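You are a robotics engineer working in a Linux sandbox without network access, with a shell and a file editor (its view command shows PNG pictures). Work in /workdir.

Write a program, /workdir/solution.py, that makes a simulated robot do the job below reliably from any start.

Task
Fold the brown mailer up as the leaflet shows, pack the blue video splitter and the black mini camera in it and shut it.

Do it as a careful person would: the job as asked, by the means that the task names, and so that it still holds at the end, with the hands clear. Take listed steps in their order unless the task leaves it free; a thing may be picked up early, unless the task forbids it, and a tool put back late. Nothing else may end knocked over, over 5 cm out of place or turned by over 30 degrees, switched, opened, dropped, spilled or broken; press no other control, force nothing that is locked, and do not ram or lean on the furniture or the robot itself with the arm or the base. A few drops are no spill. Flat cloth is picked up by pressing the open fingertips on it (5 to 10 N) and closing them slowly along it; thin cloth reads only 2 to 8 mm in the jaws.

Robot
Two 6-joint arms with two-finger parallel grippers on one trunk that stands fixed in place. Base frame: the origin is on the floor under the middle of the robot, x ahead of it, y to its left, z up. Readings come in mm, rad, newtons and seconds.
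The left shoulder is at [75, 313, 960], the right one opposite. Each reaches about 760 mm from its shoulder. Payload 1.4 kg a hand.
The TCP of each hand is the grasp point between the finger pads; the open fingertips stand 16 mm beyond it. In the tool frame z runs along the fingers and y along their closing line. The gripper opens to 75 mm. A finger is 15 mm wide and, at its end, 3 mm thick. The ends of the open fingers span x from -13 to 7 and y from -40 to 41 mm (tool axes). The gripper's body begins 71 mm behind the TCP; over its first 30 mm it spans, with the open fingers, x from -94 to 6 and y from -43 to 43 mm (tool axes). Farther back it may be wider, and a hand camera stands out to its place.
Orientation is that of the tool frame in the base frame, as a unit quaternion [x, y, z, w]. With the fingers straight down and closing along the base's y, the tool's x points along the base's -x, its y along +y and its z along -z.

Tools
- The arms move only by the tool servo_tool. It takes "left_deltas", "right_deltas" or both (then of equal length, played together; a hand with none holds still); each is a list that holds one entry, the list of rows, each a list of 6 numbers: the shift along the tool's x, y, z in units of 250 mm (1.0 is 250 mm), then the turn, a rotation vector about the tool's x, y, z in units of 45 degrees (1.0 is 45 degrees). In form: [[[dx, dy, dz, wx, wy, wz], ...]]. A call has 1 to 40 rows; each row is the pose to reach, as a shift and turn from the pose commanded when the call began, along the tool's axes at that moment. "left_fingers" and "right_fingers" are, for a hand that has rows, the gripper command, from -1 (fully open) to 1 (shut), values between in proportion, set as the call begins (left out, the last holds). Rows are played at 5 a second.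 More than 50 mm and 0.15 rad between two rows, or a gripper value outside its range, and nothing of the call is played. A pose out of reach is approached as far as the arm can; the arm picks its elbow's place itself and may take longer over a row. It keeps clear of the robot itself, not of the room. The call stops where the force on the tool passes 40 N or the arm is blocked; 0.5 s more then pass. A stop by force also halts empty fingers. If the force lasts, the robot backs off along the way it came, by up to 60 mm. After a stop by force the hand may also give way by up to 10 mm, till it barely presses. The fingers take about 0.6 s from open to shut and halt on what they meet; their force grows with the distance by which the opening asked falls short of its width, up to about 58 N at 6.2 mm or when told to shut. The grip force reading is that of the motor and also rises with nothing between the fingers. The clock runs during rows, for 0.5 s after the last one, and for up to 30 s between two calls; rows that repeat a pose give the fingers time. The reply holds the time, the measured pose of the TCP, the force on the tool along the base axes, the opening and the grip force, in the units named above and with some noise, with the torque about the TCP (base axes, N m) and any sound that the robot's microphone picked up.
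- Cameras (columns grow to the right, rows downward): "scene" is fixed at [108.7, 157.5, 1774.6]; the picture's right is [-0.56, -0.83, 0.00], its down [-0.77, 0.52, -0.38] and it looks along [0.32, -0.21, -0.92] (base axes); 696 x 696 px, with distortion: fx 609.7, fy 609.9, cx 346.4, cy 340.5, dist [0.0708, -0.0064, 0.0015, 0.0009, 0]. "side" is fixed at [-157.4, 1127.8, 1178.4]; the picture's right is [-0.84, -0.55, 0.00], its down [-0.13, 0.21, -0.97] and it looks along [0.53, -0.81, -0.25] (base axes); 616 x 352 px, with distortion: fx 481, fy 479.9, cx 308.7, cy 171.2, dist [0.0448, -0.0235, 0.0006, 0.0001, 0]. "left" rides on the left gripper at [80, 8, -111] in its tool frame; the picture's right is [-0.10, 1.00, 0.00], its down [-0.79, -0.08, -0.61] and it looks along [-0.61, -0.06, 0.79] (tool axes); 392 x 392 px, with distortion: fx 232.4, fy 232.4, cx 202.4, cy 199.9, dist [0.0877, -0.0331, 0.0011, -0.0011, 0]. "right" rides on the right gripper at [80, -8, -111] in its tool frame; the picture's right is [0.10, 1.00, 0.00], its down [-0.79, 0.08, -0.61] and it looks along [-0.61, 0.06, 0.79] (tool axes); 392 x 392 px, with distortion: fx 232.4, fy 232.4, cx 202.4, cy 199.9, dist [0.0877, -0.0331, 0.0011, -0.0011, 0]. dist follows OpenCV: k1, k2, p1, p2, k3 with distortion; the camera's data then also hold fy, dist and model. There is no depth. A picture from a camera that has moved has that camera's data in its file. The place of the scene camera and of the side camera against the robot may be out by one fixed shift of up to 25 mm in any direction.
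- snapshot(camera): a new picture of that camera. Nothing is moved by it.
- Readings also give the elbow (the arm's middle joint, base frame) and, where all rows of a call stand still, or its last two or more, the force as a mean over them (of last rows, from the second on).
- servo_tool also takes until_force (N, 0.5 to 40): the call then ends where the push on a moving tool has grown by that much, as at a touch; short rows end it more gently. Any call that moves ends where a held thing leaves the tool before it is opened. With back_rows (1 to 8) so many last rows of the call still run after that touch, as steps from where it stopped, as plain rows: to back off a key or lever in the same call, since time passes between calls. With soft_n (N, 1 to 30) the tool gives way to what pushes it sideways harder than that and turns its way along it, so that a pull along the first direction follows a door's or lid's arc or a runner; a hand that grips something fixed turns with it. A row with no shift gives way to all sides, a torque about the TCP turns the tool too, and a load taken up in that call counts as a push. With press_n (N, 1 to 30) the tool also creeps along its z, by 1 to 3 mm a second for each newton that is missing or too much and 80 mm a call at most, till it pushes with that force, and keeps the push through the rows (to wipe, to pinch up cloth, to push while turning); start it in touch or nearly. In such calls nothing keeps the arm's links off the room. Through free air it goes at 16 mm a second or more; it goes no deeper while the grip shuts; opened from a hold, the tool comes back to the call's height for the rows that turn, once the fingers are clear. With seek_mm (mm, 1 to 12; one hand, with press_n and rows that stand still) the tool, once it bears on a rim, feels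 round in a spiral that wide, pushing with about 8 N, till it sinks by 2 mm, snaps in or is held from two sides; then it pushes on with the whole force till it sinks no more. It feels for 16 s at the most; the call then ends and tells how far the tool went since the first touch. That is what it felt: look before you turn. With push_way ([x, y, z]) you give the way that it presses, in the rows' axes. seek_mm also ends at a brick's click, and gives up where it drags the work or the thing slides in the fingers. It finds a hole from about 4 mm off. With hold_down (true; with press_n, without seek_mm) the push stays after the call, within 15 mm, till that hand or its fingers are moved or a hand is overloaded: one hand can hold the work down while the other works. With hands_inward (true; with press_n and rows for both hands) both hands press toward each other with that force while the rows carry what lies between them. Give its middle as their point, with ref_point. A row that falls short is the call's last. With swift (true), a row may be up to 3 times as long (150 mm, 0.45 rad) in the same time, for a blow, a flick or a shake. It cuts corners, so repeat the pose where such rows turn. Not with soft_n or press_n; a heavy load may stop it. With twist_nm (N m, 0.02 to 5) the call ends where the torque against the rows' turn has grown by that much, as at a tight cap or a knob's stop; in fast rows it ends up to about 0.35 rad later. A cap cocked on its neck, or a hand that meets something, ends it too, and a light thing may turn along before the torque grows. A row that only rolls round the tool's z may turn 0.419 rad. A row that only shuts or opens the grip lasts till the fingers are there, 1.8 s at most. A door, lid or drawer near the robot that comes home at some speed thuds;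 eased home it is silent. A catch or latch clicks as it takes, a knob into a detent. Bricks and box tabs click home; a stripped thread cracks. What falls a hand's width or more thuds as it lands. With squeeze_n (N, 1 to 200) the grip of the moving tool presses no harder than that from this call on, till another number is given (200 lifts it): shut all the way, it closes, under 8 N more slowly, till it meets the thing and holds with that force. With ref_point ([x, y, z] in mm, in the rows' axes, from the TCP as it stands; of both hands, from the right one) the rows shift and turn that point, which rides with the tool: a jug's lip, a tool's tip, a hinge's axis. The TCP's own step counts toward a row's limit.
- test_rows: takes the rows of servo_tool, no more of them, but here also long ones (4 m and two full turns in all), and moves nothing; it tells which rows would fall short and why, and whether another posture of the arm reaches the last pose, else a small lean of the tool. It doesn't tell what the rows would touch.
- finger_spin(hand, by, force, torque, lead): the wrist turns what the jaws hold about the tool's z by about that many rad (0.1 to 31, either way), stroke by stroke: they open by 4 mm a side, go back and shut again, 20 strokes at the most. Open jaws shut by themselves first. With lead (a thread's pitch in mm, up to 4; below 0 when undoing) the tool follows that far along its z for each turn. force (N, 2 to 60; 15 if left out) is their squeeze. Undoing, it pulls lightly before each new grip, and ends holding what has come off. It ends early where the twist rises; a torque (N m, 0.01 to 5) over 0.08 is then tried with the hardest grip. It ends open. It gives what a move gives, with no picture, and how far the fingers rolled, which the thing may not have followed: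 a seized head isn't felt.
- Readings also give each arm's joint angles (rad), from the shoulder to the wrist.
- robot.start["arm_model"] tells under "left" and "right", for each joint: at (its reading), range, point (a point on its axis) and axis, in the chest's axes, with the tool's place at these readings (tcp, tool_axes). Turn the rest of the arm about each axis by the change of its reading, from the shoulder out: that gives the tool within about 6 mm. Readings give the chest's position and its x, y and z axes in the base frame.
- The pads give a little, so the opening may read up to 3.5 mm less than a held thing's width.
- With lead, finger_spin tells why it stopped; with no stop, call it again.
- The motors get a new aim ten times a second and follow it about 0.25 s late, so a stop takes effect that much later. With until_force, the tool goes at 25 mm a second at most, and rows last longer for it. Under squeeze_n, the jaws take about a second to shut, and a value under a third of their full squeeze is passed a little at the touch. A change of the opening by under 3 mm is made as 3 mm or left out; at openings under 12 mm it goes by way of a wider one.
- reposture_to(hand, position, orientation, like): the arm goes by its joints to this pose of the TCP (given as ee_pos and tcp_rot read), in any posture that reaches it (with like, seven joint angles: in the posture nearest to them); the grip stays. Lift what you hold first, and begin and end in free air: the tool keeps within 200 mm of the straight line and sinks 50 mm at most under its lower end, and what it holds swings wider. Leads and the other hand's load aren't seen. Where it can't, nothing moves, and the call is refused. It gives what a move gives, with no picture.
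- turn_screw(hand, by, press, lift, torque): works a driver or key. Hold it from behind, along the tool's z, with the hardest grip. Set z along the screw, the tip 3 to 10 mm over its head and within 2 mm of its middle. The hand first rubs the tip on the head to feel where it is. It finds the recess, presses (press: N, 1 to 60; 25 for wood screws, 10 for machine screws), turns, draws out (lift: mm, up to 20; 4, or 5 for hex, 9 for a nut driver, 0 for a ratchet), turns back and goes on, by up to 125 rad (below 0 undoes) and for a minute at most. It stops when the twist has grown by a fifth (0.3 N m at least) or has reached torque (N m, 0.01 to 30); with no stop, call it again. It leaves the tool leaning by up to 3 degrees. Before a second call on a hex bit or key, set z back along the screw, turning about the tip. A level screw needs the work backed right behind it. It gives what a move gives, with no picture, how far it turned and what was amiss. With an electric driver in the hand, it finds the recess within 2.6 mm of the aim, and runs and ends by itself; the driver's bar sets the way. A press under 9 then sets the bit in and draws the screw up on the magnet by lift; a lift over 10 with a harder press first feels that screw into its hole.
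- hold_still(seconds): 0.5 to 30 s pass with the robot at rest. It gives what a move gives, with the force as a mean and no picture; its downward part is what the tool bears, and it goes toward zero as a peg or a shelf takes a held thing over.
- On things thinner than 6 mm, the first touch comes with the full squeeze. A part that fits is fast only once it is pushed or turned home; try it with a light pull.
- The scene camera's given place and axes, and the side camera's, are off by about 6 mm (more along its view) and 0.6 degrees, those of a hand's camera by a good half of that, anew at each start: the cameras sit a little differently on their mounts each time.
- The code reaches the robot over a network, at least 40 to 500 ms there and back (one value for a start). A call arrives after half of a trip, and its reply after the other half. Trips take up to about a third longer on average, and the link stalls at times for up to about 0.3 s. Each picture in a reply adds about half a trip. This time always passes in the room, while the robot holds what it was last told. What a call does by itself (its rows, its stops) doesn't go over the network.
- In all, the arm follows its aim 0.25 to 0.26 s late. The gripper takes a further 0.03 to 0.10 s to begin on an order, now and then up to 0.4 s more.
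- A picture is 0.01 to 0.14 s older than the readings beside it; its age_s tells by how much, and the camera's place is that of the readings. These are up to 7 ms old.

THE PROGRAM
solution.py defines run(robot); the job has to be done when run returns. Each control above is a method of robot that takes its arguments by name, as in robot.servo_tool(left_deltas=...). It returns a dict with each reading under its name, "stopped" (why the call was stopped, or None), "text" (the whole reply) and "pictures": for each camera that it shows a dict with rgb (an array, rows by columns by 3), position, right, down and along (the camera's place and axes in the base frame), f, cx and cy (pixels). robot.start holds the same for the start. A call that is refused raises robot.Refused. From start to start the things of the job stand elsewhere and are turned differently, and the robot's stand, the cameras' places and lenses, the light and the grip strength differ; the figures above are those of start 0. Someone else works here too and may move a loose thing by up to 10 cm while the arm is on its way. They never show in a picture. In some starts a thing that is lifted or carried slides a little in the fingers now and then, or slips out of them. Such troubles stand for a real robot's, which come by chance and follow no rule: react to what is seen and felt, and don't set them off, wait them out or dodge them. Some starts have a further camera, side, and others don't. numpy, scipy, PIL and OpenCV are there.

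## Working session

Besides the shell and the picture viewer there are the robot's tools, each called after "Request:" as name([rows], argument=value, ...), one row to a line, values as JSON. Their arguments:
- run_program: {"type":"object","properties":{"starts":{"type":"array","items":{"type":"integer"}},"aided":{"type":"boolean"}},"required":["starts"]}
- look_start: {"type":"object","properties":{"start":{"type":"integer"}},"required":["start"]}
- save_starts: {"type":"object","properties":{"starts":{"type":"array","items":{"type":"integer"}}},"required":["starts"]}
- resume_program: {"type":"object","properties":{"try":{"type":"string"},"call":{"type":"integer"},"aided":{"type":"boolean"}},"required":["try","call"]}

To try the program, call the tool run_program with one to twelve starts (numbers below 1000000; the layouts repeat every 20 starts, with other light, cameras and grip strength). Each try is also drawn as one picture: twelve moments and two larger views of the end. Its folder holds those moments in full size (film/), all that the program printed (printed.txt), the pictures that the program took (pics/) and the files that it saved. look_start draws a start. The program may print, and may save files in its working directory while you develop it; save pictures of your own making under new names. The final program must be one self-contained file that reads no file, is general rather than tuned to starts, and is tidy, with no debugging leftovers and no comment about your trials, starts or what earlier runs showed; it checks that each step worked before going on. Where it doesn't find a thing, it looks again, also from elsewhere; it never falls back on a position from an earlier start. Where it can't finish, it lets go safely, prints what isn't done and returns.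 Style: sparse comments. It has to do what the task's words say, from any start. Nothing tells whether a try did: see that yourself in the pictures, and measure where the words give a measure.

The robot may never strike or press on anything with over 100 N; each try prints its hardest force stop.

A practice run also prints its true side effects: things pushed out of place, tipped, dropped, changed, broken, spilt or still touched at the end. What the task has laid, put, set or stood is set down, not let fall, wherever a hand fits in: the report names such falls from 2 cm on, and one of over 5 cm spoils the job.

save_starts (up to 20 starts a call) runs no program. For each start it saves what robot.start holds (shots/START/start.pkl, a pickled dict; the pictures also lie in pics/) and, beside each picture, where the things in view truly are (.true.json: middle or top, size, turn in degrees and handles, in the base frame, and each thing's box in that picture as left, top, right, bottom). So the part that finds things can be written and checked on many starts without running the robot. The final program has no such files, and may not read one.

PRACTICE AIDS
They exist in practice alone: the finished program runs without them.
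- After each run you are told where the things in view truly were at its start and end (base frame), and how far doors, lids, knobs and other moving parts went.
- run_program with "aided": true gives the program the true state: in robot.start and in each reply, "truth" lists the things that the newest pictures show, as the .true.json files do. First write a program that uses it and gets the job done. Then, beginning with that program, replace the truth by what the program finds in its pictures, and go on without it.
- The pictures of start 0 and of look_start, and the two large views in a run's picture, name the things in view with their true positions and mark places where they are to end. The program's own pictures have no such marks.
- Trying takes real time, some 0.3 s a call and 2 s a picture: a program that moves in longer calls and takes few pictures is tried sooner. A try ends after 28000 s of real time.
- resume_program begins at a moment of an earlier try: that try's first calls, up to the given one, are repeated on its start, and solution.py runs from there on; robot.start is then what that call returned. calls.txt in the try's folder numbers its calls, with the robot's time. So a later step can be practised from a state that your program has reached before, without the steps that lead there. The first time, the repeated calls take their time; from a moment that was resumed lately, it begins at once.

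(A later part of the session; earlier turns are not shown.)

```bash
cd /workdir/dev && cat p4_fold.py
```

```text
# ---------------------------------------------------------------- folding

class Folder(Worker):
    def pry(self, h, hinge, way, length, O, force, lift, upto):
        """Lands an open finger beside a flat panel, leans its pad on the edge and raises it by friction."""
        outer = 16 * O[:, 1] * np.sign(O[:, 1] @ way)
        pad = lambda p, f=NONE, *own: (p - outer, O, np.r_[f, np.cross(outer, f)], *own)
        hinge = hinge * (1, 1, 0)
        spot = hinge + way * (length + 6)
        self.go({h: [pad(spot + 35 * Z), pad(spot + 10 * Z, NONE, 15)]}, {h: 32}, rest=1)
        self.check(h)
        self.go({h: [pad(spot + 2 * Z, NONE, 5), pad(spot, -2 * Z, 5)]})
        hinge[2] = (self.tip(h) + outer)[2]
        for k in range(3):
            self.go({h: [pad(hinge + way * (length - 2), -(3 + k) * way - (2 - .5 * k) * Z, 3)]})
            reach = (self.tip(h) + outer - hinge) @ way
            if reach < length:
                break
        row = lambda a, share=1: pad(hinge + spoke(way, a) * (reach - 1), -force * spoke(way, a) + spoke(way, a + 90) * lift * share)
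        start = np.degrees(15 / length)
        self.go({h: [pad(hinge + way * (reach - 1), -force * way - 2 * Z)] * 2 + [row(start * k, k) for k in (.25, .5, .75, 1)]})
        if np.linalg.norm(self.tip(h) + outer - hinge) > reach - 14:
            self.go({h: [row(a) for a in np.linspace(start, upto, 7)[1:]]}, step=10, rest=1)
        end = self.tip(h) + outer
        self.go({h: [pad(end - 4 * Z + 6 * way), pad(end + 20 * way), pad(end + 22 * way + 16 * Z)]}, step=12)

    def lift(self, h, hinge, way, length, O, force, lift, angles, width):
        """Leans a pad on the edge of a panel that stands a little off the table, and raises it further."""
        outer = width / 2 * O[:, 1] * np.sign(O[:, 1] @ way)
        depth = min(length * spoke(way, angles[0])[2] - 3, 16)
        pad = lambda a, gap, f=NONE: (hinge + length * spoke(way, a) - depth * (Z + way * abs(O[2, 1])) + gap * way - outer,
                                      O, np.r_[f, np.cross(outer, f)])
        row = lambda a, share: pad(a, -1, -force * spoke(way, a) + spoke(way, a + 90) * lift * share)
        self.go({h: [(pad(angles[0], 14)[0] + 40 * Z, O), pad(angles[0], 14)]}, {h: width}, step=25)
        self.go({h: [pad(angles[0], 0), row(angles[0], 0)] + [row(a, 1) for a in np.linspace(*angles, 9)[1:]]}, step=10, rest=2)
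        p = self.tip(h)
        self.go({h: [(p + 8 * way - 6 * Z, O), (p + 34 * way - 6 * Z, O), (p + 36 * way + 20 * Z, O)]}, step=15)

    def arc(self, hinge, way, length, angles, O, push, overlap=13):
        """Carries a raised panel round its crease: by its edge while it rises, by its face from there on."""
        def row(a):
            p = length * spoke(way, a) - overlap * Z + 4 * way if a < 90 else (length - overlap) * spoke(way, a) + 4 * spoke(way, a - 90)
            along = max(a + 90, 150)
            return np.maximum(hinge + p, (-999, -999, 6)), O(a), push * spoke(way, along) / np.sin(np.radians(along - a))
        return [row(a) for a in angles]

    def back_ear(self, h):
        s, o, name = SIDE[h], OTHER[h], h + ' back ear'
        hinge, way = vec(105 * s, 82, CARD / 2), s * U
        front = self.lean(h, [(172 * s, 82, 90), (65 * s, 82, 90)], out=10, least=4)
        O = lambda a: stance(h, 0, front, np.interp(a, (90, 150), (15, 5)))
        hold = stance(o, 15, self.lean(o, [(-62 * s, 40, 100)], 15, 14), 14)
        pressing = self.pressing(-62 * s, 40, hold, 18)
        self.unpark(*HANDS)
        holding = np.linalg.norm(self.aim(o)[0] - pressing[-1][0]) < 12
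        self.go({h: self.up(h) + [((150 * s, 82, 90), O(0))], o: pressing[-1:] if holding else self.up(o) * 3 + pressing}, {h: 0, o: 0})
        if self.belief.fold(name) < 14:
            self.pry(h, hinge, way, 54, O(0), 4.5, 1.8, 60)
            self.belief.expect({name: 24}, 10)
        a = self.measure(h, name, 0, 100)
        if a >= 14:
            rows = self.arc(hinge, way, 54, np.linspace(a, 170, 10), O, 2)
            start = rows[0][0] + 16 * way
            self.go({h: [(start + 30 * Z, O(a)), (start, O(a))] + rows + [((65 * s, 82, 7), O(170), -4 * Z)]}, {h: 0}, step=20, rest=4)
            self.go({h: self.arc(hinge, way, 54, (150, 125, 100, 80), O, 0) + [((128 * s, 82, 85), O(0))]}, step=25)
            self.belief.expect({name: 92}, 6)
            return self.measure(h, name, 0, 120) > 76

    def ear_pose(self, h, wall, front):
        """The hand on a back ear, with the back wall at this angle."""
        O = stance(h, 0, front)
        return vec(105 * SIDE[h], 59, 1.5) + 52 * spoke(V, 46 + wall) + 10 * O[:, 2], O

    def ear_lean(self, h, wall, less=60):
        return self.lean(h, [self.ear_pose(h, wall, 0)[0] + Z * z for z in (0, 70)], least=int(max(wall - less, -12)))

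    def find_back(self):
        """A back wall that was let go has sunk."""
        if self.belief.fold('back') > 48:
            self.belief.expect({'back': 38}, 10)
            self.measure('left', 'back', 0, 70)

    def take_ear(self, h):
        lean = self.ear_lean(h, self.belief.fold('back'))
        off = lambda d: (self.ear_pose(h, self.belief.fold('back'), lean)[0] - d * stance(h, 0, lean)[:, 2], stance(h, 0, lean))

        def take():
            self.rise(h)
            self.go({h: self.up(h, 110) + [off(80), off(42)]}, {h: 45}, rest=1)
            self.check(h)
            self.go({h: [off(0)]}, step=20)
            self.pinch(h)
            return True
        self.insist('the back wall was not raised', take, h)
        return lean

    def leave_ear(self, h):
        p, O = self.aim(h)
        if self.arm[h].aim[2][2] < -4:
            self.go({h: [(p, O)]})
        self.go({h: [(p, O)]}, {h: 35}, rest=2)
        self.go({h: [(p - 40 * O[:, 2] + 10 * Z, O), (p - 50 * O[:, 2] + 35 * Z, rx(6) @ O)]})

    def raise_back(self, lean, goal, most):
        """Both hands turn the back wall upright by its ears, stroke by stroke, and carry the mailer to the goal."""
        wall, start = self.belief.fold('back'), self.belief.x[POSE].copy()
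        pose = lambda h, more=0: self.ear_pose(h, wall + more, lean[h] + more)
        while wall < 89:
            gain, ways = min(92 - wall, 58 - max(lean.values())), {h: [] for h in HANDS}
            for k in np.linspace(.125, 1, 8):
                self.belief.x[POSE] = start + (goal - start) * np.clip((k - .25) / .75, 0, 1)
                for h in HANDS:
                    ways[h].append(self.world(*pose(h, gain * min(1, k * 1.15)), -2.5 * Z))
            wall, start, lean = wall + gain, goal, {h: a + gain for h, a in lean.items()}
            self.belief.expect({'back': wall}, 4)
            self.body.move(ways, step=25, rest=2)
            for h in HANDS:
                if wall < 89 or lean[h] > most + 4:
                    self.go({h: [pose(h)]}, {h: 24}, rest=1)
                    lean[h] = self.ear_lean(h, wall, 60 if wall < 89 else wall - most)
                    self.go({h: [pose(h)]})
                    self.pinch(h)
        return lean

    def rock(self, way, edge, beyond, force, angle):
        """Both hands tilt the mailer over an edge of its base, so that the table bends the panel beyond that edge."""
        held, pivot = {h: self.aim(h) for h in HANDS}, edge * way

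        def row(h, a, share):
            R, f = ex(np.cross(Z, way) * np.radians(a)), -force * share * Z
            p = pivot + R @ (held[h][0] - pivot)
            return p - (1.2 * way + abs(way[0]) * V) * a, R @ held[h][1], np.r_[f, np.cross((beyond * way - (p - pivot) * np.abs(way)), f)]
        angles = np.linspace(0, angle, 8)
        self.go({h: [row(h, a, min(a / 12, 1)) for a in angles] for h in HANDS}, rest=6)
        self.go({h: [row(h, a, .5) for a in angles[-2::-1]] for h in HANDS})

    def station(self):
        """Where both hands reach all round the mailer."""
        return vec(400, max(np.interp(self.edge, (-372, -222), (-15, 100)), self.edge + 322), -90)

    def square_up(self):
        self.find_back()
        lean = self.raise_back({h: self.take_ear(h) for h in HANDS}, self.station(), 25)
        self.rock(-V, 59, 38, 3.5, 40)
        self.leave_ear('right')
        self.go({'left': [self.ear_pose('left', 92 - less, lean['left'] - less) for less in (12, 24, 34)]})
        self.belief.expect({'back': 58, 'front': 15}, 4)
        self.see('right', 12, 4) or self.see('scene', 60, 15)
        hold = stance('right', 90, 0, 25)
        self.go({'right': self.up('right', 120) + [((85, 10, 120), hold)] + self.pressing(52, 33, hold, 24)}, {'right': 31})
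        self.leave_ear('left')
        self.belief.expect({'back': 43}, 6)
        return self.measure('left', 'back', 0, 70) > 25

    def front_wall(self):
        h, hinge = 'left', vec(-62, -59, CARD / 2)
        low = stance(h, 90, 14, 5)
        aside = [((-120, -50, 110), stance(h, 60, 6, 15))] if self.aim(h)[0][1] > -40 else []
        self.go({h: self.up(h, 110) + aside + [((-62, -115, 80), low)]}, {h: 40}, rest=1)
        a = self.measure(h, 'front', 0, 90)
        if a < 24:
            self.lift(h, hinge, -V, 68, low, 4.5, 4, (a, 72), 40)
            self.belief.expect({'front': 30}, 10)
            a = self.measure(h, 'front', 0, 60)
        if a > 18:
            O = lambda a: stance(h, 90, np.interp(a, (25, 60, 90, 150), (10, 14, 14, 5)), np.interp(a, (20, 90), (10, 25)))
            rows = self.arc(hinge, -V, 68, np.linspace(a, 170, 12), O, 4.5)
            start = rows[0][0] - 14 * V
            self.go({h: [(start + 30 * Z, O(a)), (start, O(a))] + rows + [((-62, -4, 7), O(170), -8 * Z)]}, {h: 0}, step=20, rest=25)
            self.go({h: self.arc(hinge, -V, 68, (150, 125, 100, 80), O, 0) + [((-72, -85, 105), O(80))]}, step=25)
            self.belief.expect({'front': 92}, 6)
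            return self.measure(h, 'front', 0, 120) > 76

    def pinch_front(self, h):
        O = stance(h, 90, 0, 25)
        grip = lambda z: (vec(72 * SIDE[h], -59, 1.5) + 40 * spoke(-V, self.belief.fold('front')) + z * Z, O)
        self.go({h: self.up(h, 110) + [grip(68), grip(42)]}, {h: 50}, rest=1)
        self.check(h)
        self.go({h: [grip(0)]}, step=25)
        self.pinch(h)
        self.go({h: [(*grip(0), -10 * Z)]})
        return True

    def leave_front(self, h):
        p, O = self.aim(h)
        self.go({h: [(p, O)]})
        self.go({}, {h: 45}, rest=1)
        self.go({h: [(p + 70 * Z, O)]})

    def front_ear(self, h):
        s, name, O = SIDE[h], h + ' front ear', stance(h, 10, 8, 10)
        at = lambda out, back, z=44: ((s * (105 + out), -59 + back, z), O)
        self.rise(h)
        self.go({h: self.up(h, 115) + [at(38, -42, 115), at(38, -42, 80)]}, {h: 0})
        self.check(h)
        path = [at(38, -42), at(38, -15), at(30, 10), at(15, 27), at(0, 32), at(-20, 28), at(-34, 18)]
        self.go({h: path + [(*at(-39, 8), -3 * V)]}, step=20, rest=5)
        self.go({h: path[:3:-1] + [at(16, 32), at(22, 28, 110)]}, step=25)
        self.belief.expect({name: 92}, 6)
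        return self.measure(h, name, 0, 120) > 76

    def front_ears(self):
        for h in HANDS:
            self.insist('the front wall was not held', lambda: self.pinch_front(h), h)
            if h == 'right':
                self.leave_front('left')
            self.insist('a front ear is not folded', lambda: self.front_ear(OTHER[h]), OTHER[h])
        return True

    def hold_back_wall(self):
        self.find_back()
        lean = {'left': self.take_ear('left')}
        if self.arm['right'].width < 10:
            self.leave_front('right')
        lean['right'] = self.take_ear('right')
        self.raise_back(lean, self.station() + (10, 0, 0), 44)
        for h in HANDS:
            self.rock(SIDE[h] * U, 108.5, 30, 2, 38)
            self.belief.expect({h + ' outer': 14}, 4)
        self.go({'right': [(*self.aim('right'), -12 * Z)]})
        self.leave_ear('left')
        return True

    def side_wall(self, h):
        s = SIDE[h]
        way, foot = s * U, vec(108.5 * s, -12, CARD / 2)
        flat = stance(h, 0, 8, 12)
        self.go({h: self.up(h, 120) + [((200 * s, -22, 110), stance(h, 0, 25, 12)), ((215 * s, -22, 100), flat)]}, {h: 60}, rest=1)
        a = self.measure(h, h + ' outer', 0, 60)
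        if a < 20:
            self.lift(h, foot, way, 141, flat, 2.2, 1.2, (a, 68), 60)
            self.belief.expect({h + ' outer': 30}, 6)
            self.belief.expect({h + ' top': 2, h + ' inner': 2}, 4)
            a = self.measure(h, h + ' outer', 0, 60)
        if a < 15:
            return False
        O = lambda a: stance(h, 0, np.interp(a, (20, 50), (30, 47)), np.interp(a, (50, 92), (12, 6)))
        rows = self.arc(foot + 44 * V, way, 141, np.linspace(a, 92, 8), O, 1.2, 17)
        start = rows[0][0] + 14 * way
        self.go({h: [(start + 50 * Z - 20 * V, O(a)), (start + 25 * Z, O(a)), (start, O(a))] + rows}, {h: 0}, step=22)
        inner = lambda u, z, width, f=NONE: (vec((u + width / 2) * s, 34, z), stance(h, 0, 47), f)
        self.go({h: [inner(92, 110, 0, -2 * way), inner(84, 97, 0, -2 * way - Z)]}, step=12)
        self.go({h: [inner(81, 94, 60, -way - 1.5 * Z)]}, {h: 60}, step=12, rest=1)
        self.go({h: [inner(82, 75, 60, -way - 5 * Z), inner(74, 55, 60, -4.5 * Z), inner(70, 38, 60, -3 * Z)]}, step=12)
        self.go({h: [inner(80, 33, 42, -Z)]}, {h: 42}, step=12, rest=1)
        self.lock(h)
        self.go({h: [self.side_pose(h)]}, step=20)
        self.belief.expect({h + name: 90 for name in (' outer', ' top', ' inner', ' front ear', ' back ear')}, 2)
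        return True

    def lock(self, h):
        """Pinches the doubled wall lightly and pushes it down with the gripper's body until both tabs click."""
        at = lambda z, force=0: (vec(105 * SIDE[h], 34, z), stance(h, 0, 50), np.r_[-force * Z, 45 * force * U])
        home = self.body.clicks + 2
        for _ in range(5):
            with suppress(Upset):
                self.go({h: [at(32)]}, {h: 0}, step=8, rest=3)
                self.go({}, {h: 0}, rest=1, squeeze_n=6)
                for rows in ([at(26, 12), at(21, 19)], [at(19, 26)]):
                    with suppress(Upset):
                        self.go({h: rows}, step=3, rest=3)
            self.go({h: [(self.tip(h) + 4 * Z, at(0)[1])]})
            self.go({h: [at(33)]}, {h: 30}, squeeze_n=200, rest=1)
            if self.body.clicks >= home:
                return
        raise Failed(f'lock the {h} wall')

    def side_pose(self, h, up=0):
        return vec(105 * SIDE[h], -8 - .3 * up, 50 + up), stance(h, 0, 42)

    def side_walls(self):
        self.insist('the left wall is not locked', lambda: self.side_wall('left'), 'left', tries=3)
        self.pinch('left', 5)
        self.go({'left': [(*self.side_pose('left'), -10 * Z)]})
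        self.leave_ear('right')
        self.insist('the right wall is not locked', lambda: self.side_wall('right'), 'right', tries=3)
        self.go({'left': [self.side_pose('left')]})
        self.go({}, {'left': 30}, rest=1)
        self.go({h: [self.side_pose(h, 65)] for h in HANDS})
        self.belief.expect({'back': 90, 'front': 90}, 1)
        self.folded = True
        self.park(*HANDS)
        return True
```

```bash
cd /workdir/dev && cat p5_pack.py p6_lid.py p7_job.py
```

```text
# ---------------------------------------------------------------- packing

Thing = namedtuple('Thing', 'name hand size berth pitch spots')
SPLITTER = Thing('the video splitter', 'right', (83, 44, 20), 26, 35, ((228, 170), (245, 180), (260, 195), (250, 220)))
CAMERA = Thing('the mini camera', 'left', (40, 40, 16), -61, 20, ((-222, 125), (-228, 150), (-245, 130), (-245, 175)))
CUBE = np.array(np.meshgrid(*[(-.5, .5)] * 3)).reshape(3, -1).T


def blobs(view, seeds):
    """Each seed grown to where its colour is halfway to that of its surroundings: hull, colour, and its contrast."""
    square = lambda n: np.ones((n, n), np.uint8)
    seeds = cv2.morphologyEx(cv2.morphologyEx(seeds.astype(np.uint8), cv2.MORPH_CLOSE, square(3)), cv2.MORPH_OPEN, square(3))
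    count, label, stats, _ = cv2.connectedComponentsWithStats(seeds)
    for k in range(1, count):
        if 60 < stats[k, 4] < 20000:
            seed = (label == k).astype(np.uint8)
            near = cv2.dilate(seed, square(9))
            colour, around = np.median(view.rgb[seed > 0], 0), np.median(view.rgb[cv2.dilate(near, square(7)) > near], 0)
            share = (view.rgb - around) @ (colour - around) / (np.sum((colour - around) ** 2) + 1)
            shadow = view.warm > np.log((np.r_[colour[0], around[0]] + 8) / (np.r_[colour[2], around[2]] + 8)).max() + .12
            grown = cv2.morphologyEx(((share > .5) & ~shadow).astype(np.uint8) * near, cv2.MORPH_OPEN, square(3)) | seed
            contour = max(cv2.findContours(grown, cv2.RETR_EXTERNAL, cv2.CHAIN_APPROX_NONE)[0], key=cv2.contourArea)
            hull = cv2.convexHull(contour).astype(np.float32)
            if cv2.contourArea(contour) > .6 * cv2.contourArea(hull):
                yield hull + .6 * np.sign(hull - hull.mean(0)), colour, around.mean() / (colour.mean() + 1)


def find(view, eye, axes, thing, floor):
    """Fit, place and turn of each blob that could be the thing."""
    size, z = np.array(thing.size), floor + thing.size[2] / 2
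    top = view.rgb.max(2)
    if thing is SPLITTER:
        seeds = [view.warm < level for level in (-.55, -.3, -.05)]
    else:
        seeds = [(top < level * np.percentile(top, 85)) & (view.warm < .5) for level in (.25, .29, .34, .4, .48, .56)]
    outline = lambda x: cv2.convexHull(view.project(CUBE * size @ rz(x[2]).T + (x[0], x[1], z), eye, axes).astype(np.float32))
    for hull, colour, contrast in (blob for seed in seeds for blob in blobs(view, seed)):
        area, moments = cv2.contourArea(hull), cv2.moments(hull)
        x, y, _ = view.ground(vec(moments['m10'], moments['m01']) / moments['m00'], z, eye, axes)
        if not (265 < x < 780 and abs(y) < 520 and .45 < area / cv2.contourArea(outline((x, y, 0))) < 1.7):
            continue
        blue = colour[2] > 1.3 * colour[0] + 4
        if blue != (thing is SPLITTER) or not blue and contrast < 1.6:
            continue

        def misfit(pose):
            shape = outline(pose)
            both = min(cv2.intersectConvexConvex(shape, hull)[0], area, cv2.contourArea(shape))
            return 1 - both / (area + cv2.contourArea(shape) - both)
        guess = min((vec(x, y, a) for a in range(0, 180, 10)), key=misfit)
        fit = minimize(misfit, guess, method='Nelder-Mead',
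                       options={'initial_simplex': guess + np.eye(4, 3) * 4, 'xatol': .2, 'fatol': .002})
        yield 1 - fit.fun, fit.x


def grasp(azimuth, pitch=0, roll=0):
    """Hand orientation with its camera toward this azimuth, leaning that way by pitch and sideways by roll."""
    return rz(azimuth + 180) @ rx(roll) @ ry(-pitch) @ DOWN


HAND = vec((7, 40, -25, 3), (7, -40, -25, 3), (-42, 44, -45, 3), (-42, -44, -45, 3), (0, 44, -95, 8), (0, -44, -95, 8),
           (-88, 44, -95, 8), (-88, -44, -95, 8), (50, 0, -135, 12), (97, 0, -135, 22))
OPEN_BOX = vec(((-110, -61, 0), (110, 61, 72)), ((-158, 52, 70), (158, 68, 185)), ((-95, 52, 185), (95, 68, 247)))


def distance(points, boxes):
    return np.linalg.norm(np.maximum(0, np.maximum(boxes[:, :1] - points, points - boxes[:, 1:])), axis=2).min(0)


class Packer(Folder):
    folded = False

    def room(self, h, tip, R):
        """Least distance of the arm from the furniture and the mailer, or its shortfall in reach, in mm."""
        q, margin = ik(h, tip, R)
        (_, _, elbow, knuckle, wrist, _), axes = fk(h, q)[2:]
        points = np.r_[tip + HAND[:, :3] @ R.T, [wrist, wrist + 62 * SIGN[h] * axes[4]], np.linspace(knuckle, elbow, 6)]
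        solid = vec(((-300, -900, 0), (163, 900, 855)), ((325, -2000, 0), (900, self.edge - 12, 962)), ((0, -900, 0), (900, 900, 725)))
        gap = distance(points, solid)
        if self.folded:
            gap = np.minimum(gap, distance(self.local(points), OPEN_BOX))
        q = q - self.arm[h].offset
        joints = min(200 * np.r_[q - LOW, HIGH - q].min() - 10, 100 * (q[2] - .55) + 200 * min(margin, 0))
        return min((gap - np.r_[HAND[:, 3], 35, 38, [42] * 6]).min(), joints)

    def route(self, h, tip, R, jaws=None):
        """Takes a hand to this pose, straight or by way of a point beside the mailer."""
        self.unpark(h)
        start, s = self.arm[h].aim[:2], SIDE[h]

        def least(way):
            return min(self.room(h, *between(a, b, k)) for a, b in zip([start] + way, way) for k in np.linspace(.08, 1, 12))
        ways = [[(tip, R)]] + [[self.world((u * s, v, z), stance(h, yaw, 10))[:2], (tip, R)]
                               for z in (125, 270) for u, v in ((235, -10), (245, 60), (200, -30)) for yaw in (40, 0, 80)]
        enough = min(self.room(h, tip, R) - 3, 12)
        way = next((way for way in ways if least(way) > enough), None) or max(ways, key=least)
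        self.body.move({h: [(*pose, NONE) for pose in way]}, jaws and {h: jaws}, rest=1)
        self.arm[h].anchor()

    def park(self, *hands):
        for h in hands:
            if np.linalg.norm(self.arm[h].tip - PARK[h]) > 30:
                if self.aim(h)[0][2] < 95:
                    self.go({h: [(self.aim(h)[0] - 45 * self.aim(h)[1][:, 2] + 20 * Z, self.aim(h)[1])]})
                self.route(h, READY[h], DOWN, 75)
                self.body.move({h: [(PARK[h], DOWN, NONE)]}, rest=1)

    def spot(self, name, thing, boxed=False):
        """Where a new picture shows the thing, on the table or in the mailer; None if it does not."""
        view = View(self.body.look(name))
        q = self.arm[name].q if name in HANDS else None
        found = find(view, *self.belief.camera(view, name, q, self.belief.x), thing, TABLE + CARD * boxed)
        inside = lambda place: (np.abs(self.local(vec(*place[:2], TABLE))[:2]) < (95, 55)).all()
        found = [(fit, place) for fit, place in found if (fit > .6 and inside(place) if boxed else fit > .78)]
        return max(found, key=lambda f: f[0])[1] if found else None

    def locate(self, thing):
        h = thing.hand
        self.park(*HANDS)
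        place = self.spot('scene', thing)
        for u, v, z, front in ((220, 60, 270, 20), (215, -50, 220, 5), (230, -130, 200, 0), (120, -60, 270, 10)):
            if place is None:
                self.route(h, *self.world((u * SIDE[h], v, z), stance(h, 0, front))[:2], 75)
                place = self.spot(h, thing)
        if place is None:
            raise Failed('find ' + thing.name)
        return place

    def grip_pose(self, place, R, jaws):
        z = 1.5 + jaws / 2 * abs(R[2, 1]) + 7 * abs(R[2, 0])
        return vec(place[0], place[1], TABLE + z) + (7 * R[:, 2] + 3 * R[:, 0]) * (1, 1, 0)

    def choose_grip(self, thing, place, least=5):
        """The squarest, most upright grasp that has room: that room, azimuth, pitch, roll and jaw width."""
        h, best = thing.hand, (np.inf,)
        for skew, pitch, roll in product((0, 14, -14, 28, -28), range(least, 46, 5), (0, 6, -6, 12, -12, 18, -18)):
            cost, jaws = pitch + 2.5 * abs(roll) + 1.5 * abs(skew), 64 if roll and abs(skew) < 20 else 75
            if cost < best[0] and (thing is SPLITTER or not roll):
                for azimuth in place[2] + skew + np.arange(0, 360, 180 if thing is SPLITTER else 90):
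                    R = grasp(azimuth, pitch, roll)
                    room = min(self.room(h, self.grip_pose(place, R, jaws) - back * R[:, 2], R) for back in (0, 65))
                    best = min(best, (cost + 4 * max(16 - room, 0), room, azimuth, pitch, roll, jaws))
        return best[1:]

    def pick(self, thing, place, least=5):
        """Takes the thing from the table, and notes where it sits in the hand."""
        h, period = thing.hand, 180 if thing is SPLITTER else 90
        for _ in range(4):
            room, azimuth, pitch, roll, jaws = self.choose_grip(thing, place, least)
            if room < -12:
                raise Failed('reach ' + thing.name)
            R = grasp(azimuth, pitch, roll)
            self.route(h, self.grip_pose(place, R, jaws) - 65 * R[:, 2], R, jaws)
            seen = self.spot(h, thing)
            if seen is None:
                return False
            turn, place, off = (seen[2] - place[2] + period / 2) % period - period / 2, seen, np.linalg.norm((seen - place)[:2])
            if off < 25 and abs(turn) < 12:
                break
        R = grasp(azimuth + turn, pitch, roll)
        tip = self.grip_pose(place, R, jaws)
        self.body.move({h: [(tip - 35 * R[:, 2], R, NONE, 15), (tip - 6 * R[:, 2], R, NONE, 10), (tip, R, -Z, 4)]}, rest=2)
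        self.go({}, {h: 0}, rest=3)
        self.pitch, self.held = pitch, self.arm[h].R.T @ (vec(place[0], place[1], TABLE) - self.arm[h].tip) * (1, 0, 1)
        gripped = self.holds(h) and abs(self.arm[h].width - thing.size[1]) < 7
        if not gripped:
            self.go({}, {h: 75}, rest=2)
        self.body.move({h: [(tip + 8 * Z - 12 * R[:, 2], R, NONE, 10), (tip - 65 * R[:, 2], R, NONE)]}, step=25)
        return self.holds(h)

    def put(self, h, foot, O, clear):
        """Sets the held thing down with its foot at this place of the mailer's frame; False if it was lost on the way."""
        tip = foot - O @ self.held + 22 * abs(O[2, 1]) * Z
        above = lambda z: (tip + z * (Z - 1.3 * abs(O[2, 1]) * V), O)
        self.route(h, *self.world(*above(clear))[:2])
        if self.holds(h) and foot[2]:
            self.check(h)
            self.go({h: [above(clear - 8)]})
        if self.holds(h):
            self.go({h: [above(16), (*above(2), NONE, 6), (tip, O, -3 * Z)]}, step=16, rest=2)
        placed = self.holds(h)
        if placed:
            self.go({h: [above(3)]}, {h: self.arm[h].width + 11}, rest=3)
        self.go({h: [(*above(max(30, self.aim(h)[0][2] - tip[2])), NONE, 12), above(clear + 11)]}, step=25, rest=1)
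        return placed

    def set_aside(self, h, spot, turn):
        turn = self.belief.frame()[1].T @ rz(turn)
        return self.put(h, self.local(vec(*spot[:2], TABLE)), turn @ stance(h, 25) @ ry(-self.pitch), 45)

    def clear_way(self, thing):
        """Moves a thing to where the blank neither sweeps over it nor, once folded, hides it."""
        h, goal, long = thing.hand, self.station(), thing is SPLITTER
        low = np.abs(PLACE[:, 1]) < 128
        swept = np.concatenate([PLACE[low | (k == 0), :2] @ rz(a)[:2, :2].T + (x, y)
                                for k, (x, y, a) in enumerate(np.linspace(self.belief.x[POSE], goal + (10, 0, 0), 6))])
        free = lambda p: min(np.linalg.norm(swept - (p + rz(p[2]) @ (d * long, 0, 0))[:2], axis=1).min() for d in (-36, 0, 36))
        spots = [vec(goal[0] + v, goal[1] - u, 25 * SIDE[h]) for u, v in thing.spots]
        spot = next((p for p in spots if free(p) > 48), max(spots, key=free))
        if not self.holds(h):
            place = self.locate(thing)
            if free(spot) < 32 or free(place) > min(36, free(spot) - 10) and (long or np.linalg.norm((place - spot)[:2]) < 70):
                return True
            _, _, pitch, roll, _ = self.choose_grip(thing, spot)
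            if not self.pick(thing, place, min(pitch + abs(roll), 40)):
                return False
        self.set_aside(h, spot, goal[2])
        return False

    def pack(self, thing):
        h = thing.hand
        if not self.holds(h):
            self.park(*HANDS)
            if self.spot('scene', thing, True) is not None:
                return True
            if not self.pick(thing, self.locate(thing)):
                return False
        if self.pitch > thing.pitch:
            self.set_aside(h, self.world((215 * SIDE[h], 0, 0), DOWN)[0], self.belief.x[2])
            return False
        self.put(h, vec(thing.berth, 18, CARD), rx(22) @ stance(h, 90, 0, self.pitch), 104)
        done = self.spot(h, thing, True) is not None
        self.park(h)
        return done


# ---------------------------------------------------------------- shutting

HINGE = vec(0, 59, 69.5)
LID, SPAN = 114.3, 68
WING_STATES = (0, 53), (12, 60), (23, 25), (38, 10), (25, 87), (40, 87)
LID_STATES = (89, 90), (76, 100), (62, 45), (50, 56), (40, 54), (30, 54)


class Closer(Packer):
    def on_wing(self, h, lid, wing, point):
        """A point given from a wing's crease (out, behind, along), and the wing's turn."""
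        s = SIDE[h]
        turn = rx(lid) @ rz(-s * wing)
        return HINGE + 97 * s * U + turn @ (vec(*point) * (s, 1, 1)), turn

    def wing_pose(self, h, wing, back=0):
        p, turn = self.on_wing(h, self.belief.fold('lid'), wing, (36, 0, 72))
        O = turn @ stance(h, 90, 0, 43)
        return p - back * O[:, 2], O

    def crease_wings(self):
        rest = {h: self.belief.fold(h + ' wing') for h in HANDS}
        for h in HANDS:
            self.route(h, *self.world(*self.wing_pose(h, rest[h], 60))[:2], 50)
            self.check(h)
            self.go({h: [self.wing_pose(h, rest[h], 40), self.wing_pose(h, rest[h])]}, step=20)
            self.pinch(h)
        self.go({h: [self.wing_pose(h, w) for w in np.linspace(rest[h], 55, 4)] for h in HANDS})
        for h in HANDS:
            self.go({h: [self.wing_pose(h, w) for w in (70, 85, 103)]}, rest=2)
            self.go({h: [self.wing_pose(h, w) for w in (80, 55)]})
        self.go({}, {h: 18 for h in HANDS}, rest=1)
        self.go({h: [self.wing_pose(h, 52, 60)] for h in HANDS})
        self.belief.expect({h + ' wing': 50 for h in HANDS}, 6)
        return min(self.measure(h, h + ' wing', 0, 80) for h in HANDS) > 38

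    def flap_pose(self, lid, flap, back=0, push=0):
        O = rx(lid + flap) @ stance('left', 90, 0, 40)
        p = HINGE + rx(lid) @ (LID * Z) + rx(lid + flap) @ (-52, 0, 33)
        return p - back * O[:, 2], O, push * rx(lid) @ V

    def crease_flap(self):
        h, o = 'left', 'right'
        self.route(o, *self.world(*self.side_pose(o, 55))[:2], 45)
        self.check(o)
        self.go({o: [self.side_pose(o, 35), self.side_pose(o)]}, step=20)
        self.pinch(o, 5)
        self.go({o: [(*self.side_pose(o), -8 * Z)]})
        lean = max(18 - self.belief.fold('flap'), 0)
        lid, flap = self.belief.fold('lid') - .3 * lean, self.belief.fold('flap') + 1.3 * lean
        self.route(h, *self.world(*self.flap_pose(lid, flap, 65))[:2], 56)
        self.go({h: [self.flap_pose(lid, flap, 45), self.flap_pose(lid, flap)]}, step=20)
        self.pinch(h)
        rolls = (0, 20, 0, 2), (-4, 40, 0, 3), (-12, 60, 0, 4), (-20, 80, 0, 4), (-28, 100, 0, 4), (-33, 113, 0, 4)
        self.go({h: [self.flap_pose(*roll) for roll in rolls if roll[1] > flap]}, rest=2)
        self.go({h: [self.flap_pose(*angles) for angles in ((-20, 85), (-8, 62), (0, 54))], o: [self.side_pose(o)]})
        self.go({}, {h: 22, o: 35}, rest=1)
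        self.go({h: [self.flap_pose(0, 54, 60)], o: [self.side_pose(o, 55)]})
        self.belief.expect({'flap': 52, 'lid': 0}, 5)
        return self.measure(o, 'flap', 0, 80) > 40

    def astride_wing(self, h, lid, wing, height, behind=0, push=NONE):
        """A hand with one fingertip on the wing's outer face and the other behind the lid."""
        s, O = SIDE[h], stance(h, -42, 10, 17) @ ry(.5 * max(lid, 0))
        across = SPAN * O[:, 1] * np.sign(O[1, 1])
        depth = across[1] - behind - np.interp(lid, (0, 25), (6, 2))
        outer = vec(s * (98.5 + depth / np.tan(np.radians(wing))), -depth, height)
        return HINGE + rx(lid) @ (outer + across / 2 - 7 * O[:, 0]), rx(lid) @ O, rx(lid) @ (vec(*push) * (-s, -1, -1))

    def tuck_wings(self):
        watch = {h: (vec(150 * SIDE[h], 0, 215), stance(h, 15, 6, 27)) for h in HANDS}
        self.go({h: [watch[h]] for h in HANDS}, {h: SPAN for h in HANDS}, rest=1)
        wings = [self.choose(h, ('lid', h + ' wing'), WING_STATES)[1] for h in HANDS]
        lid = self.belief.fold('lid')
        if lid > 17:
            if min(wings) < 70:
                raise Failed('tuck the wings in')
            return True
        for h in HANDS:
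            p, O, _ = self.astride_wing(h, lid, 36, 86, 9)
            self.go({h: [(p + (25 * SIDE[h], -40, 70), stance(h, 20, 15, 25)), (p + 50 * Z, O)]})
        self.go({h: [self.astride_wing(h, lid, 36, 86, 9)] for h in HANDS}, step=15)
        for rows in (((50, 86, 9), (70, 83, 9, (1.4, 0, .5))), ((85, 80, 8, (2.4, 0, 1)), (100, 77, 7, (3.4, 0, 1.5)))):
            self.go({h: [self.astride_wing(h, lid, *row) for row in rows] for h in HANDS}, step=8, rest=1)
        for rows in (((lid, 73), (6, 70), (14, 68)), ((22, 68), (30, 69)), ((40, 72), (50, 75))):
            self.go({h: [self.astride_wing(h, a, 100, height, 0, (3.2, 1.2, 2)) for a, height in rows] for h in HANDS}, step=8, rest=1)
        held = {h: self.astride_wing(h, 50, 100, 75) for h in HANDS}

        def beside(h, lid, push, out=26):
            return held[h][0] + out * SIDE[h] * U + (rx(lid) - rx(50)) @ (97 * Z), held[h][1], rx(lid) @ vec(0, -1, -.7) * push
        self.go({h: [beside(h, 52, 1.5), beside(h, 60, 2), beside(h, 69, 2)] for h in HANDS}, step=8, rest=10)
        self.go({h: [beside(h, 45, 0), (held[h][0] + (60 * SIDE[h], 0, 85), stance(h, 0, 25, 25))] for h in HANDS}, step=20)
        self.belief.expect({h + ' wing': 87 for h in HANDS}, 4)
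        self.belief.expect({'lid': 38}, 8)
        self.see('scene', 40, 10)

    def cage(self, jaws, *rows, rest=1):
        """Moves the left hand with one fingertip on the lid and the other on the flap, tilted back against the lid."""
        def pose(lid, height, tilt, gap=0, ahead=0, down=0):
            turn = rx(max(lid - tilt, -8))
            p = HINGE + rx(lid) @ (12, 1.5 + gap, height) - turn @ V * jaws / 2
            return p, turn @ stance('left', 90, 0, 14), rx(lid) @ (0, -ahead, -down)
        self.go({'left': [pose(*row) for row in rows]}, {'left': jaws}, step=8, rest=rest)

    def felt_flap(self):
        """The flap's angle, from where the fingertips on it and on the lid are."""
        arm = self.arm['left']
        rear, front = (self.local(arm.tip + s * (arm.width / 2 - 1.5) * arm.R[:, 1]) - HINGE for s in (1, -1))
        _, v, z = rx(np.degrees(np.arctan2(rear[1], rear[2]))) @ front - LID * Z
        return np.degrees(np.arctan2(-v, z)) % 360

    def pin_pose(self, z, force=0):
        """The right fingertips over the side wall, where they hold the mailer down."""
        return (103.5 + .4 * (z - 71), 8, z), stance('right', 0, 10, 30), -force * Z

    def lid_state(self):
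        h = 'right'
        if np.linalg.norm(self.arm[h].tip - PARK[h]) < 30:
            self.route(h, *self.world(*self.pin_pose(150))[:2])
        self.go({h: [self.pin_pose(150), self.pin_pose(125)]}, {h: 0}, rest=1)
        return self.choose(h, ('lid', 'flap'), LID_STATES)

    def tuck_flap(self):
        """Squeezes the flap in against the lid, and brings both down behind the front wall."""
        h, lid = 'left', self.belief.fold('lid')
        self.cage(75, (lid, 90, 46, 17), (20 + lid / 2, 66, 50, 1, .5, 5))
        self.cage(75, (43, 60, 49, 0, .3, 7.5))
        self.go({}, {h: 65}, rest=2)
        self.cage(65, (43, 54, 43, 0, 1.8, 5.5))
        for jaws in (56, 51, 46):
            self.go({}, {h: jaws}, rest=2)
            if self.felt_flap() > 112:
                self.cage(jaws, (55, 54, 37, 0, 5, 5.3), (64, 55, 42, 0, 7, 4.5))
                self.cage(jaws, (74, 58, 64, 0, 7.5, 2))
                self.cage(75, (79, 58, 75, 0, 7, 1.5))
                return self.cage(75, (91, 60, 88, 0, 12), rest=10)

    def shut(self):
        h, o, away = 'left', 'right', ((-90, -20, 215), stance('left', 60, 10, 15))
        lid, flap = self.lid_state()
        if lid > 84:
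            self.park(*HANDS)
            return self.measure('scene', 'lid', 50, 95) > 80
        if lid > 56 and flap < 75:
            raise Failed('tuck the flap in')
        self.go({o: [self.pin_pose(z) for z in (85, 76, 71)] + [self.pin_pose(70, 3)]}, step=10, rest=1)
        self.go({o: [self.pin_pose(71, 22)]}, rest=1)
        if self.tip(o)[2] < 55:
            raise Upset
        self.unpark(h)
        self.go({h: [away]}, {h: 75})
        self.cage(75, (min(lid, 46), 118, 46, 32))
        self.check(h)
        if lid > 56:
            self.cage(75, (lid, 85, lid, 25), (lid, 85, lid, 0, 2), (91, 85, 88, 0, 12), rest=25)
        else:
            self.tuck_flap()
        p, O = self.aim(h)
        self.go({h: [(p, O)]}, {h: 75}, rest=1)
        self.go({h: [(p + 20 * Z, O), ((*p[:2], 200), O), away]}, step=30)
        self.go({o: [self.pin_pose(72)]})


class Job(Closer):
    def steps(self):
        """What is achieved, how, the hands that draw back after an upset, and the number of tries."""
        return [('find the mailer', self.survey, HANDS, 2),
                ('move ' + CAMERA.name + ' clear', lambda: self.clear_way(CAMERA), ['left'], 7),
                ('move ' + SPLITTER.name + ' clear', lambda: self.clear_way(SPLITTER), ['right'], 7),
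                ('fold the right back ear', lambda: self.back_ear('right'), HANDS, 5),
                ('fold the left back ear', lambda: self.back_ear('left'), HANDS, 5),
                ('raise the back wall', self.square_up, HANDS, 3),
                ('raise the front wall', self.front_wall, ['left'], 5),
                ('fold the front ears', self.front_ears, HANDS, 1),
                ('hold the back wall upright', self.hold_back_wall, HANDS, 3),
                ('lock the side walls', self.side_walls, HANDS, 1),
                ('pack ' + SPLITTER.name, lambda: self.pack(SPLITTER), ['right'], 7),
                ('pack ' + CAMERA.name, lambda: self.pack(CAMERA), ['left'], 7),
                ('fold the wings', self.crease_wings, HANDS, 3),
                ('fold the flap', self.crease_flap, HANDS, 3),
                ('tuck the wings in', self.tuck_wings, HANDS, 5),
                ('shut the lid', self.shut, HANDS, 7)]

    def let_go(self):
        self.back_off(*HANDS)
        for h in HANDS:
            if self.holds(h):
                self.set_aside(h, self.world((230 * SIDE[h], 125 * (not self.folded), 0), DOWN)[0], self.belief.x[2])
        self.park(*HANDS)

    def work(self):
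        steps = self.steps()
        try:
            while steps:
                what, step, hands, tries = steps[0]
                self.insist(what, step, *hands, tries=tries)
                steps.pop(0)
            print('The mailer is packed and shut.')
        except (Failed, self.body.robot.Refused) as error:
            print(f'Stopped at: {error}. Not done:', ', '.join(step[0] for step in steps))
            with suppress(Upset, self.body.robot.Refused):
                self.let_go()


def run(robot):
    Job(robot).work()
```

```bash
cd /workdir/dev && cat dbg.py m8.py sm.sh lg.sh ls.sh sw.sh raw.py sub.py; ls ../runs | tail -30; ls ../start0/pics; nproc
```

```text
import os,time,pickle,sys
np.set_printoptions(precision=0, suppress=True, linewidth=200)
def log(*a):
    with open('log.txt','a') as f: print(*a,file=f)
def startno():
    import re
    return int(re.search(r'start(\d+)',os.getcwd()).group(1))
def variant(): return startno()//20
REC=[]; T0=time.time(); JOB=[]; CALLS=[0]
def things(r):
    t=r.get('truth',[]); return t['things'] if isinstance(t,dict) else t
def angles(r):
    return ' '.join(sorted(f"{''.join(w[0] for w in t['name'].split()[2:])}={t['now']:.0f}" for t in things(r) if 'mailer' in t['name'] and 'now' in t and (abs(t['now'])>2.5 or t['name'].endswith(' lid'))))+' '+' '.join(f"@{t['centre'][0]:.0f},{t['centre'][1]:.0f},{t['yaw']:.0f}"+(f" tilt {t['tilt']}" if t.get('tilt') else '') for t in things(r) if t['name']=='brown mailer')
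def v3(a): return ','.join('%.0f'%x for x in a)
class Spy:
    def __init__(s,r): s.r=r; s.start=r.start; s.Refused=r.Refused
    def __getattr__(s,n):
        f=getattr(s.r,n)
        def g(**k):
            r=f(**k); CALLS[0]+=1
            REC.append(dict(n=CALLS[0],call=n,args={a:b for a,b in k.items() if 'deltas' not in a},r={a:b for a,b in r.items() if a!='pictures'},wall=time.time()-T0,
                 frame=JOB[0].belief.frame() if JOB else None,belief=(JOB[0].belief.x.copy(),JOB[0].belief.P.copy(),dict(JOB[0].belief.mount)) if JOB and n=='snapshot' else None))
            if r.get('text'):
                extra=[l for l in r['text'].split('\n') if l and not l.startswith(('left_','right_','chest','time_s','left joints','right joints','stops so far','picture'))]
                if extra and n!='snapshot': log('   TEXT',[e[:150] for e in extra])
            return r
        return g
def where():
    f=sys._getframe(2)
    while f.f_code.co_name in('go','move','_m','wait','_w','<lambda>','<dictcomp>','pinch'): f=f.f_back
    return f.f_code.co_name[:10]+':'+str(f.f_lineno-f.f_code.co_firstlineno)
def line(b,hands):
    J=JOB[0]; o=[]
    for h in hands:
        A=b.arm[h]; T=J.belief.frame()[1]; o.append(f"{h[0].upper()} {v3(J.tip(h))} e{v3(T.T@(A.tip-A.aim[0]))} F{v3(T.T@A.force)} w{A.width:.0f}/{b.reply[h+'_grasp_force']:.0f}")
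    return f"#{CALLS[0]} {b.reply['time_s']:.0f}s "+' | '.join(o)+' '+angles(b.reply)
_move=Body.move
def _m(self,ways,jaws=None,*a,**k):
    try: _move(self,ways,jaws,*a,**k)
    finally: log(where(),line(self,[h for h in HANDS if h in ways or h in (jaws or {})]))
Body.move=_m
_wait=Body.wait
def _w(self,s):
    _wait(self,s); log('wait',line(self,[]))
Body.wait=_w
def mark(job,name):
    st=dict(calls=CALLS[0],job={k:v for k,v in job.__dict__.items() if k not in('body','arm','last','belief','staged','work')},belief=dict(job.belief.__dict__),arms={h:dict(a.__dict__) for h,a in job.arm.items()})
    pickle.dump(st,open(f'state_{name}.pkl','wb')); pickle.dump(REC,open('log.pkl','wb'))
    log('==',name,'call',CALLS[0],'wall %.0f'%(time.time()-T0))
def restore(job,path):
    st=pickle.load(open(path,'rb')); CALLS[0]=st['calls']; job.__dict__.update(st['job']); job.belief.__dict__.update(st['belief'])
    for h,a in st['arms'].items(): job.arm[h].__dict__.update(a)
def short(n): return ''.join(w[0] for w in n.split())
TRUE={'front wall':'front','back wall':'back','tuck flap':'flap','lid':'lid'}
for _h in HANDS: TRUE.update({_h+' front ear':_h+' front ear',_h+' back ear':_h+' back ear',_h+' lid wing':_h+' wing',_h+' outer wall':_h+' outer',_h+' wall top':_h+' top',_h+' inner wall':_h+' inner'})
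def true_folds(r): return {TRUE[t['name'][13:]]:t['now'] for t in things(r) if t['name'][13:] in TRUE and 'mailer' in t['name'] and 'now' in t}
KNOWN={}
def ang(j,key): return true_folds(j.body.reply).get(key,float('nan'))
CHEAT=[False]
_see=Worker.see
def _s(self,name,*a,**k):
    if 'dry' in os.getcwd(): return True
    if CHEAT[0]: self.belief.expect(true_folds(self.body.reply),1.5)
    x0=self.belief.x.copy(); ok=_see(self,name,*a,**k); view,name,q,fit=self.last; x=self.belief.x
    log('  see',name,'OK' if ok else 'BAD',len(fit[2]),len(fit[3]),'pose %.1f,%.1f,%.1f'%tuple(x[:3]),'moved %.1f,%.1f,%.1f'%tuple((x-x0)[:3]),' '.join('%s=%.0f'%(short(n),f) for n,f in zip(NAMES,x[FOLDS]) if abs(f)>2.5))
    im=np.clip(view.rgb,0,255).astype(np.uint8); e=view.edges(fit[0][FOLDS],*self.belief.relative(view,name,q,fit[0])); F=set(fit[2]); O=set(fit[3])
    for i,p in zip(e.number,e.pixels): cv2.circle(im,tuple(np.round(p).astype(int)),1,(0,255,0) if i in F else (255,0,0) if i in O else (0,0,255),-1)
    cv2.imwrite(f'fit{CALLS[0]:03d}_{name}.png',im[...,::-1])
    return ok
Worker.see=_s
_meas=Worker.measure
def _me(self,name,panel,*a):
    if 'dry' in os.getcwd(): self.lead=9; return self.belief.fold(panel)
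    c=CHEAT[0]; CHEAT[0]=False; r=_meas(self,name,panel,*a); CHEAT[0]=c; t=ang(self,panel)
    log('  MEASURE',name,panel,'%.0f true %.0f lead %.1f'%(r,t,self.lead))
    if c and t==t: self.belief.expect({panel:t},1.5); return t
    return r
Worker.measure=_me
_bo=Worker.back_off
def _b(self,*h): log('  UPSET',h); _bo(self,*h)
Worker.back_off=_b
CHEAT[0]=False
SHY={0:578,1:478,2:578,3:528,4:528,5:528,6:478,7:528,8:528,9:428,10:578,11:428,12:578,13:428,14:578,15:528,16:528,17:528,18:478,19:528}
DRY='dry' in os.getcwd()
_spot=Packer.spot; _find=find; SC=[]
def find(*a):
    SC[:]=list(_find(*a)); return list(SC)
def _sp(self,name,thing,boxed=False):
    x=None if DRY else _spot(self,name,thing,boxed)
    t=[t for t in things(self.body.robot.start if DRY else REC[-1]['r']) if t['name'].endswith(thing.name[4:])]
    if DRY:
        x=self.__dict__.setdefault('staged',{}).setdefault(thing.name,vec(*t[0]['centre'][:2],t[0]['yaw']))
        return None if boxed and abs(self.local(np.r_[x[:2],740])[0])>95 else x
    log('  SPOT',name,thing.name,'boxed'*boxed,None if x is None else v3(x),' '.join('%.2f'%s for s in sorted((c[0] for c in SC),reverse=True)[:4]),'true',[(v3(t['centre']),t['yaw'],t['tilt']) for t in t],'local',None if x is None else v3(self.local(np.r_[x[:2],740])))
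    return x
Packer.spot=_sp
_cg=Packer.choose_grip
def _c(self,thing,place,*a):
    g=_cg(self,thing,place,*a); log('  GRIP room,az,pitch,roll,jaws',v3(g))
    if DRY: print('   grip',thing.name,v3(place),'->',v3(g))
    return g
Packer.choose_grip=_c
if DRY:
    Worker.holds=lambda s,h:s.__dict__.get('has')==h
    _pk=Packer.pick
    def _p(s,thing,*a):
        s.has=thing.hand; s.thing=thing.name; return _pk(s,thing,*a)
    Packer.pick=_p
    _put=Packer.put
    def _pt(s,h,foot,O,c):
        R=s.belief.frame()[1]@O; s.staged[s.thing]=np.r_[s.world(foot,DOWN)[0][:2],np.degrees(np.arctan2(R[1,1],R[0,1]))+90]; r=_put(s,h,foot,O,c); s.has=None; return r
    Packer.put=_pt
    Worker.pinch=lambda s,h,least=1:s.go({},{h:0},rest=3)
    View.table_end=lambda *a:SHY[startno()%20]-800
    _mv=Body.move
    def _mm(s,w,j=None,**k):
        _mv(s,w,j,**k); s.clicks+=any(-26.5<a.aim[2][2]<-25.5 for a in s.arm.values())*2
        for h,a in s.arm.items():
            if JOB[0].__dict__.get('has')==h: a.width=42
    Body.move=_mm
STAGES='survey clearC clearS earR earL square front fears hold sides splitter camera wings flap tuckw shut'.split()
_steps=Job.steps
def _st(job):
    def wrap(name,f):
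        def g():
            if name not in job.marked: job.marked.append(name); mark(job,name)
            else: log('  AGAIN',name)
            r=f()
            if name=='survey': log('  EDGE',job.edge,SHY[startno()%20]-786)
            return r
        return g
    job.marked=[]; out=[(w,wrap(n,f),*r) for n,(w,f,*r) in zip(STAGES,_steps(job))]
    return out[STAGES.index(RESUME[1]) if RESUME and not DRY else 0:STAGES.index(UNTIL)+1]
Job.steps=_st
_lg=Job.let_go
def _l(job): log('FAILED'); mark(job,'fail'); _lg(job)
Job.let_go=_l
RESUME=None
UNTIL='shut'
_ff=Closer.felt_flap
def _f(s):
    r=118 if DRY else _ff(s); log('  felt %.0f'%r); return r
Closer.felt_flap=_f
if DRY:
    _tf=Closer.tuck_flap
    def _t(s): _tf(s); s.dry_lid=89
    Closer.tuck_flap=_t
    def _l2(s,h,p,st):
        if p[1]=='flap': s.belief.expect({'lid':getattr(s,'dry_lid',40)})
        return [s.belief.fold(k) for k in p]
    Worker.choose=_l2
_ch=Worker.choose
def _c2(s,h,p,st):
    r=_ch(s,h,p,st); log('  CHOSE',h,p,v3(r),'true',v3([ang(s,k) for k in p])); return r
Worker.choose=_c2
def run(robot):
    job=Job(Spy(robot)); JOB.append(job)
    if RESUME and not DRY: restore(job,f'/workdir/runs/{RESUME[0]}_start{startno()}/state_{RESUME[1]}.pkl')
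    with suppress(OSError): exec(open("/workdir/dev/tweak.py").read(),{**globals(),"job":job} if "job.work" in open("/workdir/dev/tweak.py").read() else globals())
    try: job.work()
    finally: mark(job,'end')
#!/bin/sh
# sm.sh run : short summary of each start
for d in /workdir/runs/$1*; do echo "--- $(basename $d)"; grep -E "^==|FAILED|UPSET|AGAIN|MEASURE|TEXT|BAD|SPOT" $d/log.txt | awk '
/^==/{printf "[%s %s] ",$2,$4; next}
/MEASURE/{n=NF; if (($(n-4)-$(n-2))^2>49) printf "M(%s %s %s %s/%s) ",$2,$3,$4,$(n-4),$(n-2); next}
/TEXT/{ if ($0~/limit/) printf "FORCE "; else if ($0~/blocked/) printf "BLOCK "; else if ($0~/left the tool/) printf "left "; else if ($0~/reach/) printf "reach "; else if ($0~/click/) printf "click "; else if ($0~/thud/) printf "THUD "; else printf "text "; next}
/BAD/{printf "BAD(%s) ",$2; next}
/SPOT/{ if ($0~/ None [0t ]/) printf "none(%s) ",$2; next}
{printf "%s ",$1}'; echo; done
#!/bin/sh
# lg.sh run [from-regex]
cd /workdir/runs/$1*; sed -n "/${2:-.}/,\$p" log.txt | sed -E 's/ (lbe|lfe|liw|low|lwt|rbe|rfe|riw|row|rwt|bw|fw|lo|lt|li|ro|rt|ri|b)=(8[789]|9[0123])//g; s/; the commanded pose is now the measured one//' | cut -c1-190
#!/bin/sh
sh /workdir/dev/lg.sh $1 "${2:-== shut}" | grep -v "^route\|^park" | sed -E 's/ (llw|rlw|lwt|rwt|liw|lw|rw|lo|ro|lt|li|rfe|rbe|lfe|lbe|f|b)=[0-9]+//g' | cut -c1-130
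#!/bin/sh
grep -E "^side_wall:(1[6-9]|2[0-9]|3[0-9]) |^lock|TEXT|FAIL" /workdir/runs/$1*/log.txt | sed -E 's/ (lbe|rbe|l)=[-0-9]*//g; s/@.*//; s/side_wall//; s/ (low|row|rfe|lfe|bw)=(89|90|91)//g' | cut -c1-130
import pickle,sys,numpy as np,glob
np.set_printoptions(precision=1,suppress=True,linewidth=200)
R=pickle.load(open(glob.glob('/workdir/runs/'+sys.argv[1]+'*/log.pkl')[0],'rb'))
a,b=map(int,sys.argv[2].split('-'))
for r in R:
    if a<=r['n']<=b and r['call']!='snapshot':
        q=r['r']; o,T=r['frame']
        print(r['n'],q['time_s'],r['args'],*[f"\n    {h[0]} {(np.array(q[h+'_ee_pos'])-o)@T} F{np.array(q[h+'_ft_force'])@T} M{np.array(q[h+'_moment'])@T*10} w{q[h+'_gripper_width']} g{q[h+'_grasp_force']}" for h in('left','right')])
        ex=[l for l in q['text'].split('\n') if l and not l.startswith(('left_','right_','chest','time_s','left joints','right joints','stops so far','picture'))]
        if ex: print('   ',ex)
def sub(f,a,b,n=1):
    s=open(f).read(); assert s.count(a)>=1,(f,a)
    if n==1: assert s.count(a)==1,(f,a,s.count(a))
    open(f,'w').write(s.replace(a,b))
def cut(f,a,b,new):
    s=open(f).read(); i=s.index(a); j=s.index(b,i) if b else len(s); open(f,'w').write(s[:i]+new+s[j:])
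038_start219
039_start219
040_start219
041_start219
042_start219
043_start300
043_start301
043_start302
043_start303
043_start304
043_start305
043_start306
043_start307
043_start308
043_start309
043_start310
043_start311
044_start312
044_start313
044_start314
044_start315
044_start316
044_start317
044_start318
044_start319
044_start320
044_start322
044_start328
044_start331
045_start322
000_left.json
000_left.png
000_right.json
000_right.png
000_scene.json
000_scene.png
000_side.json
000_side.png
2
```

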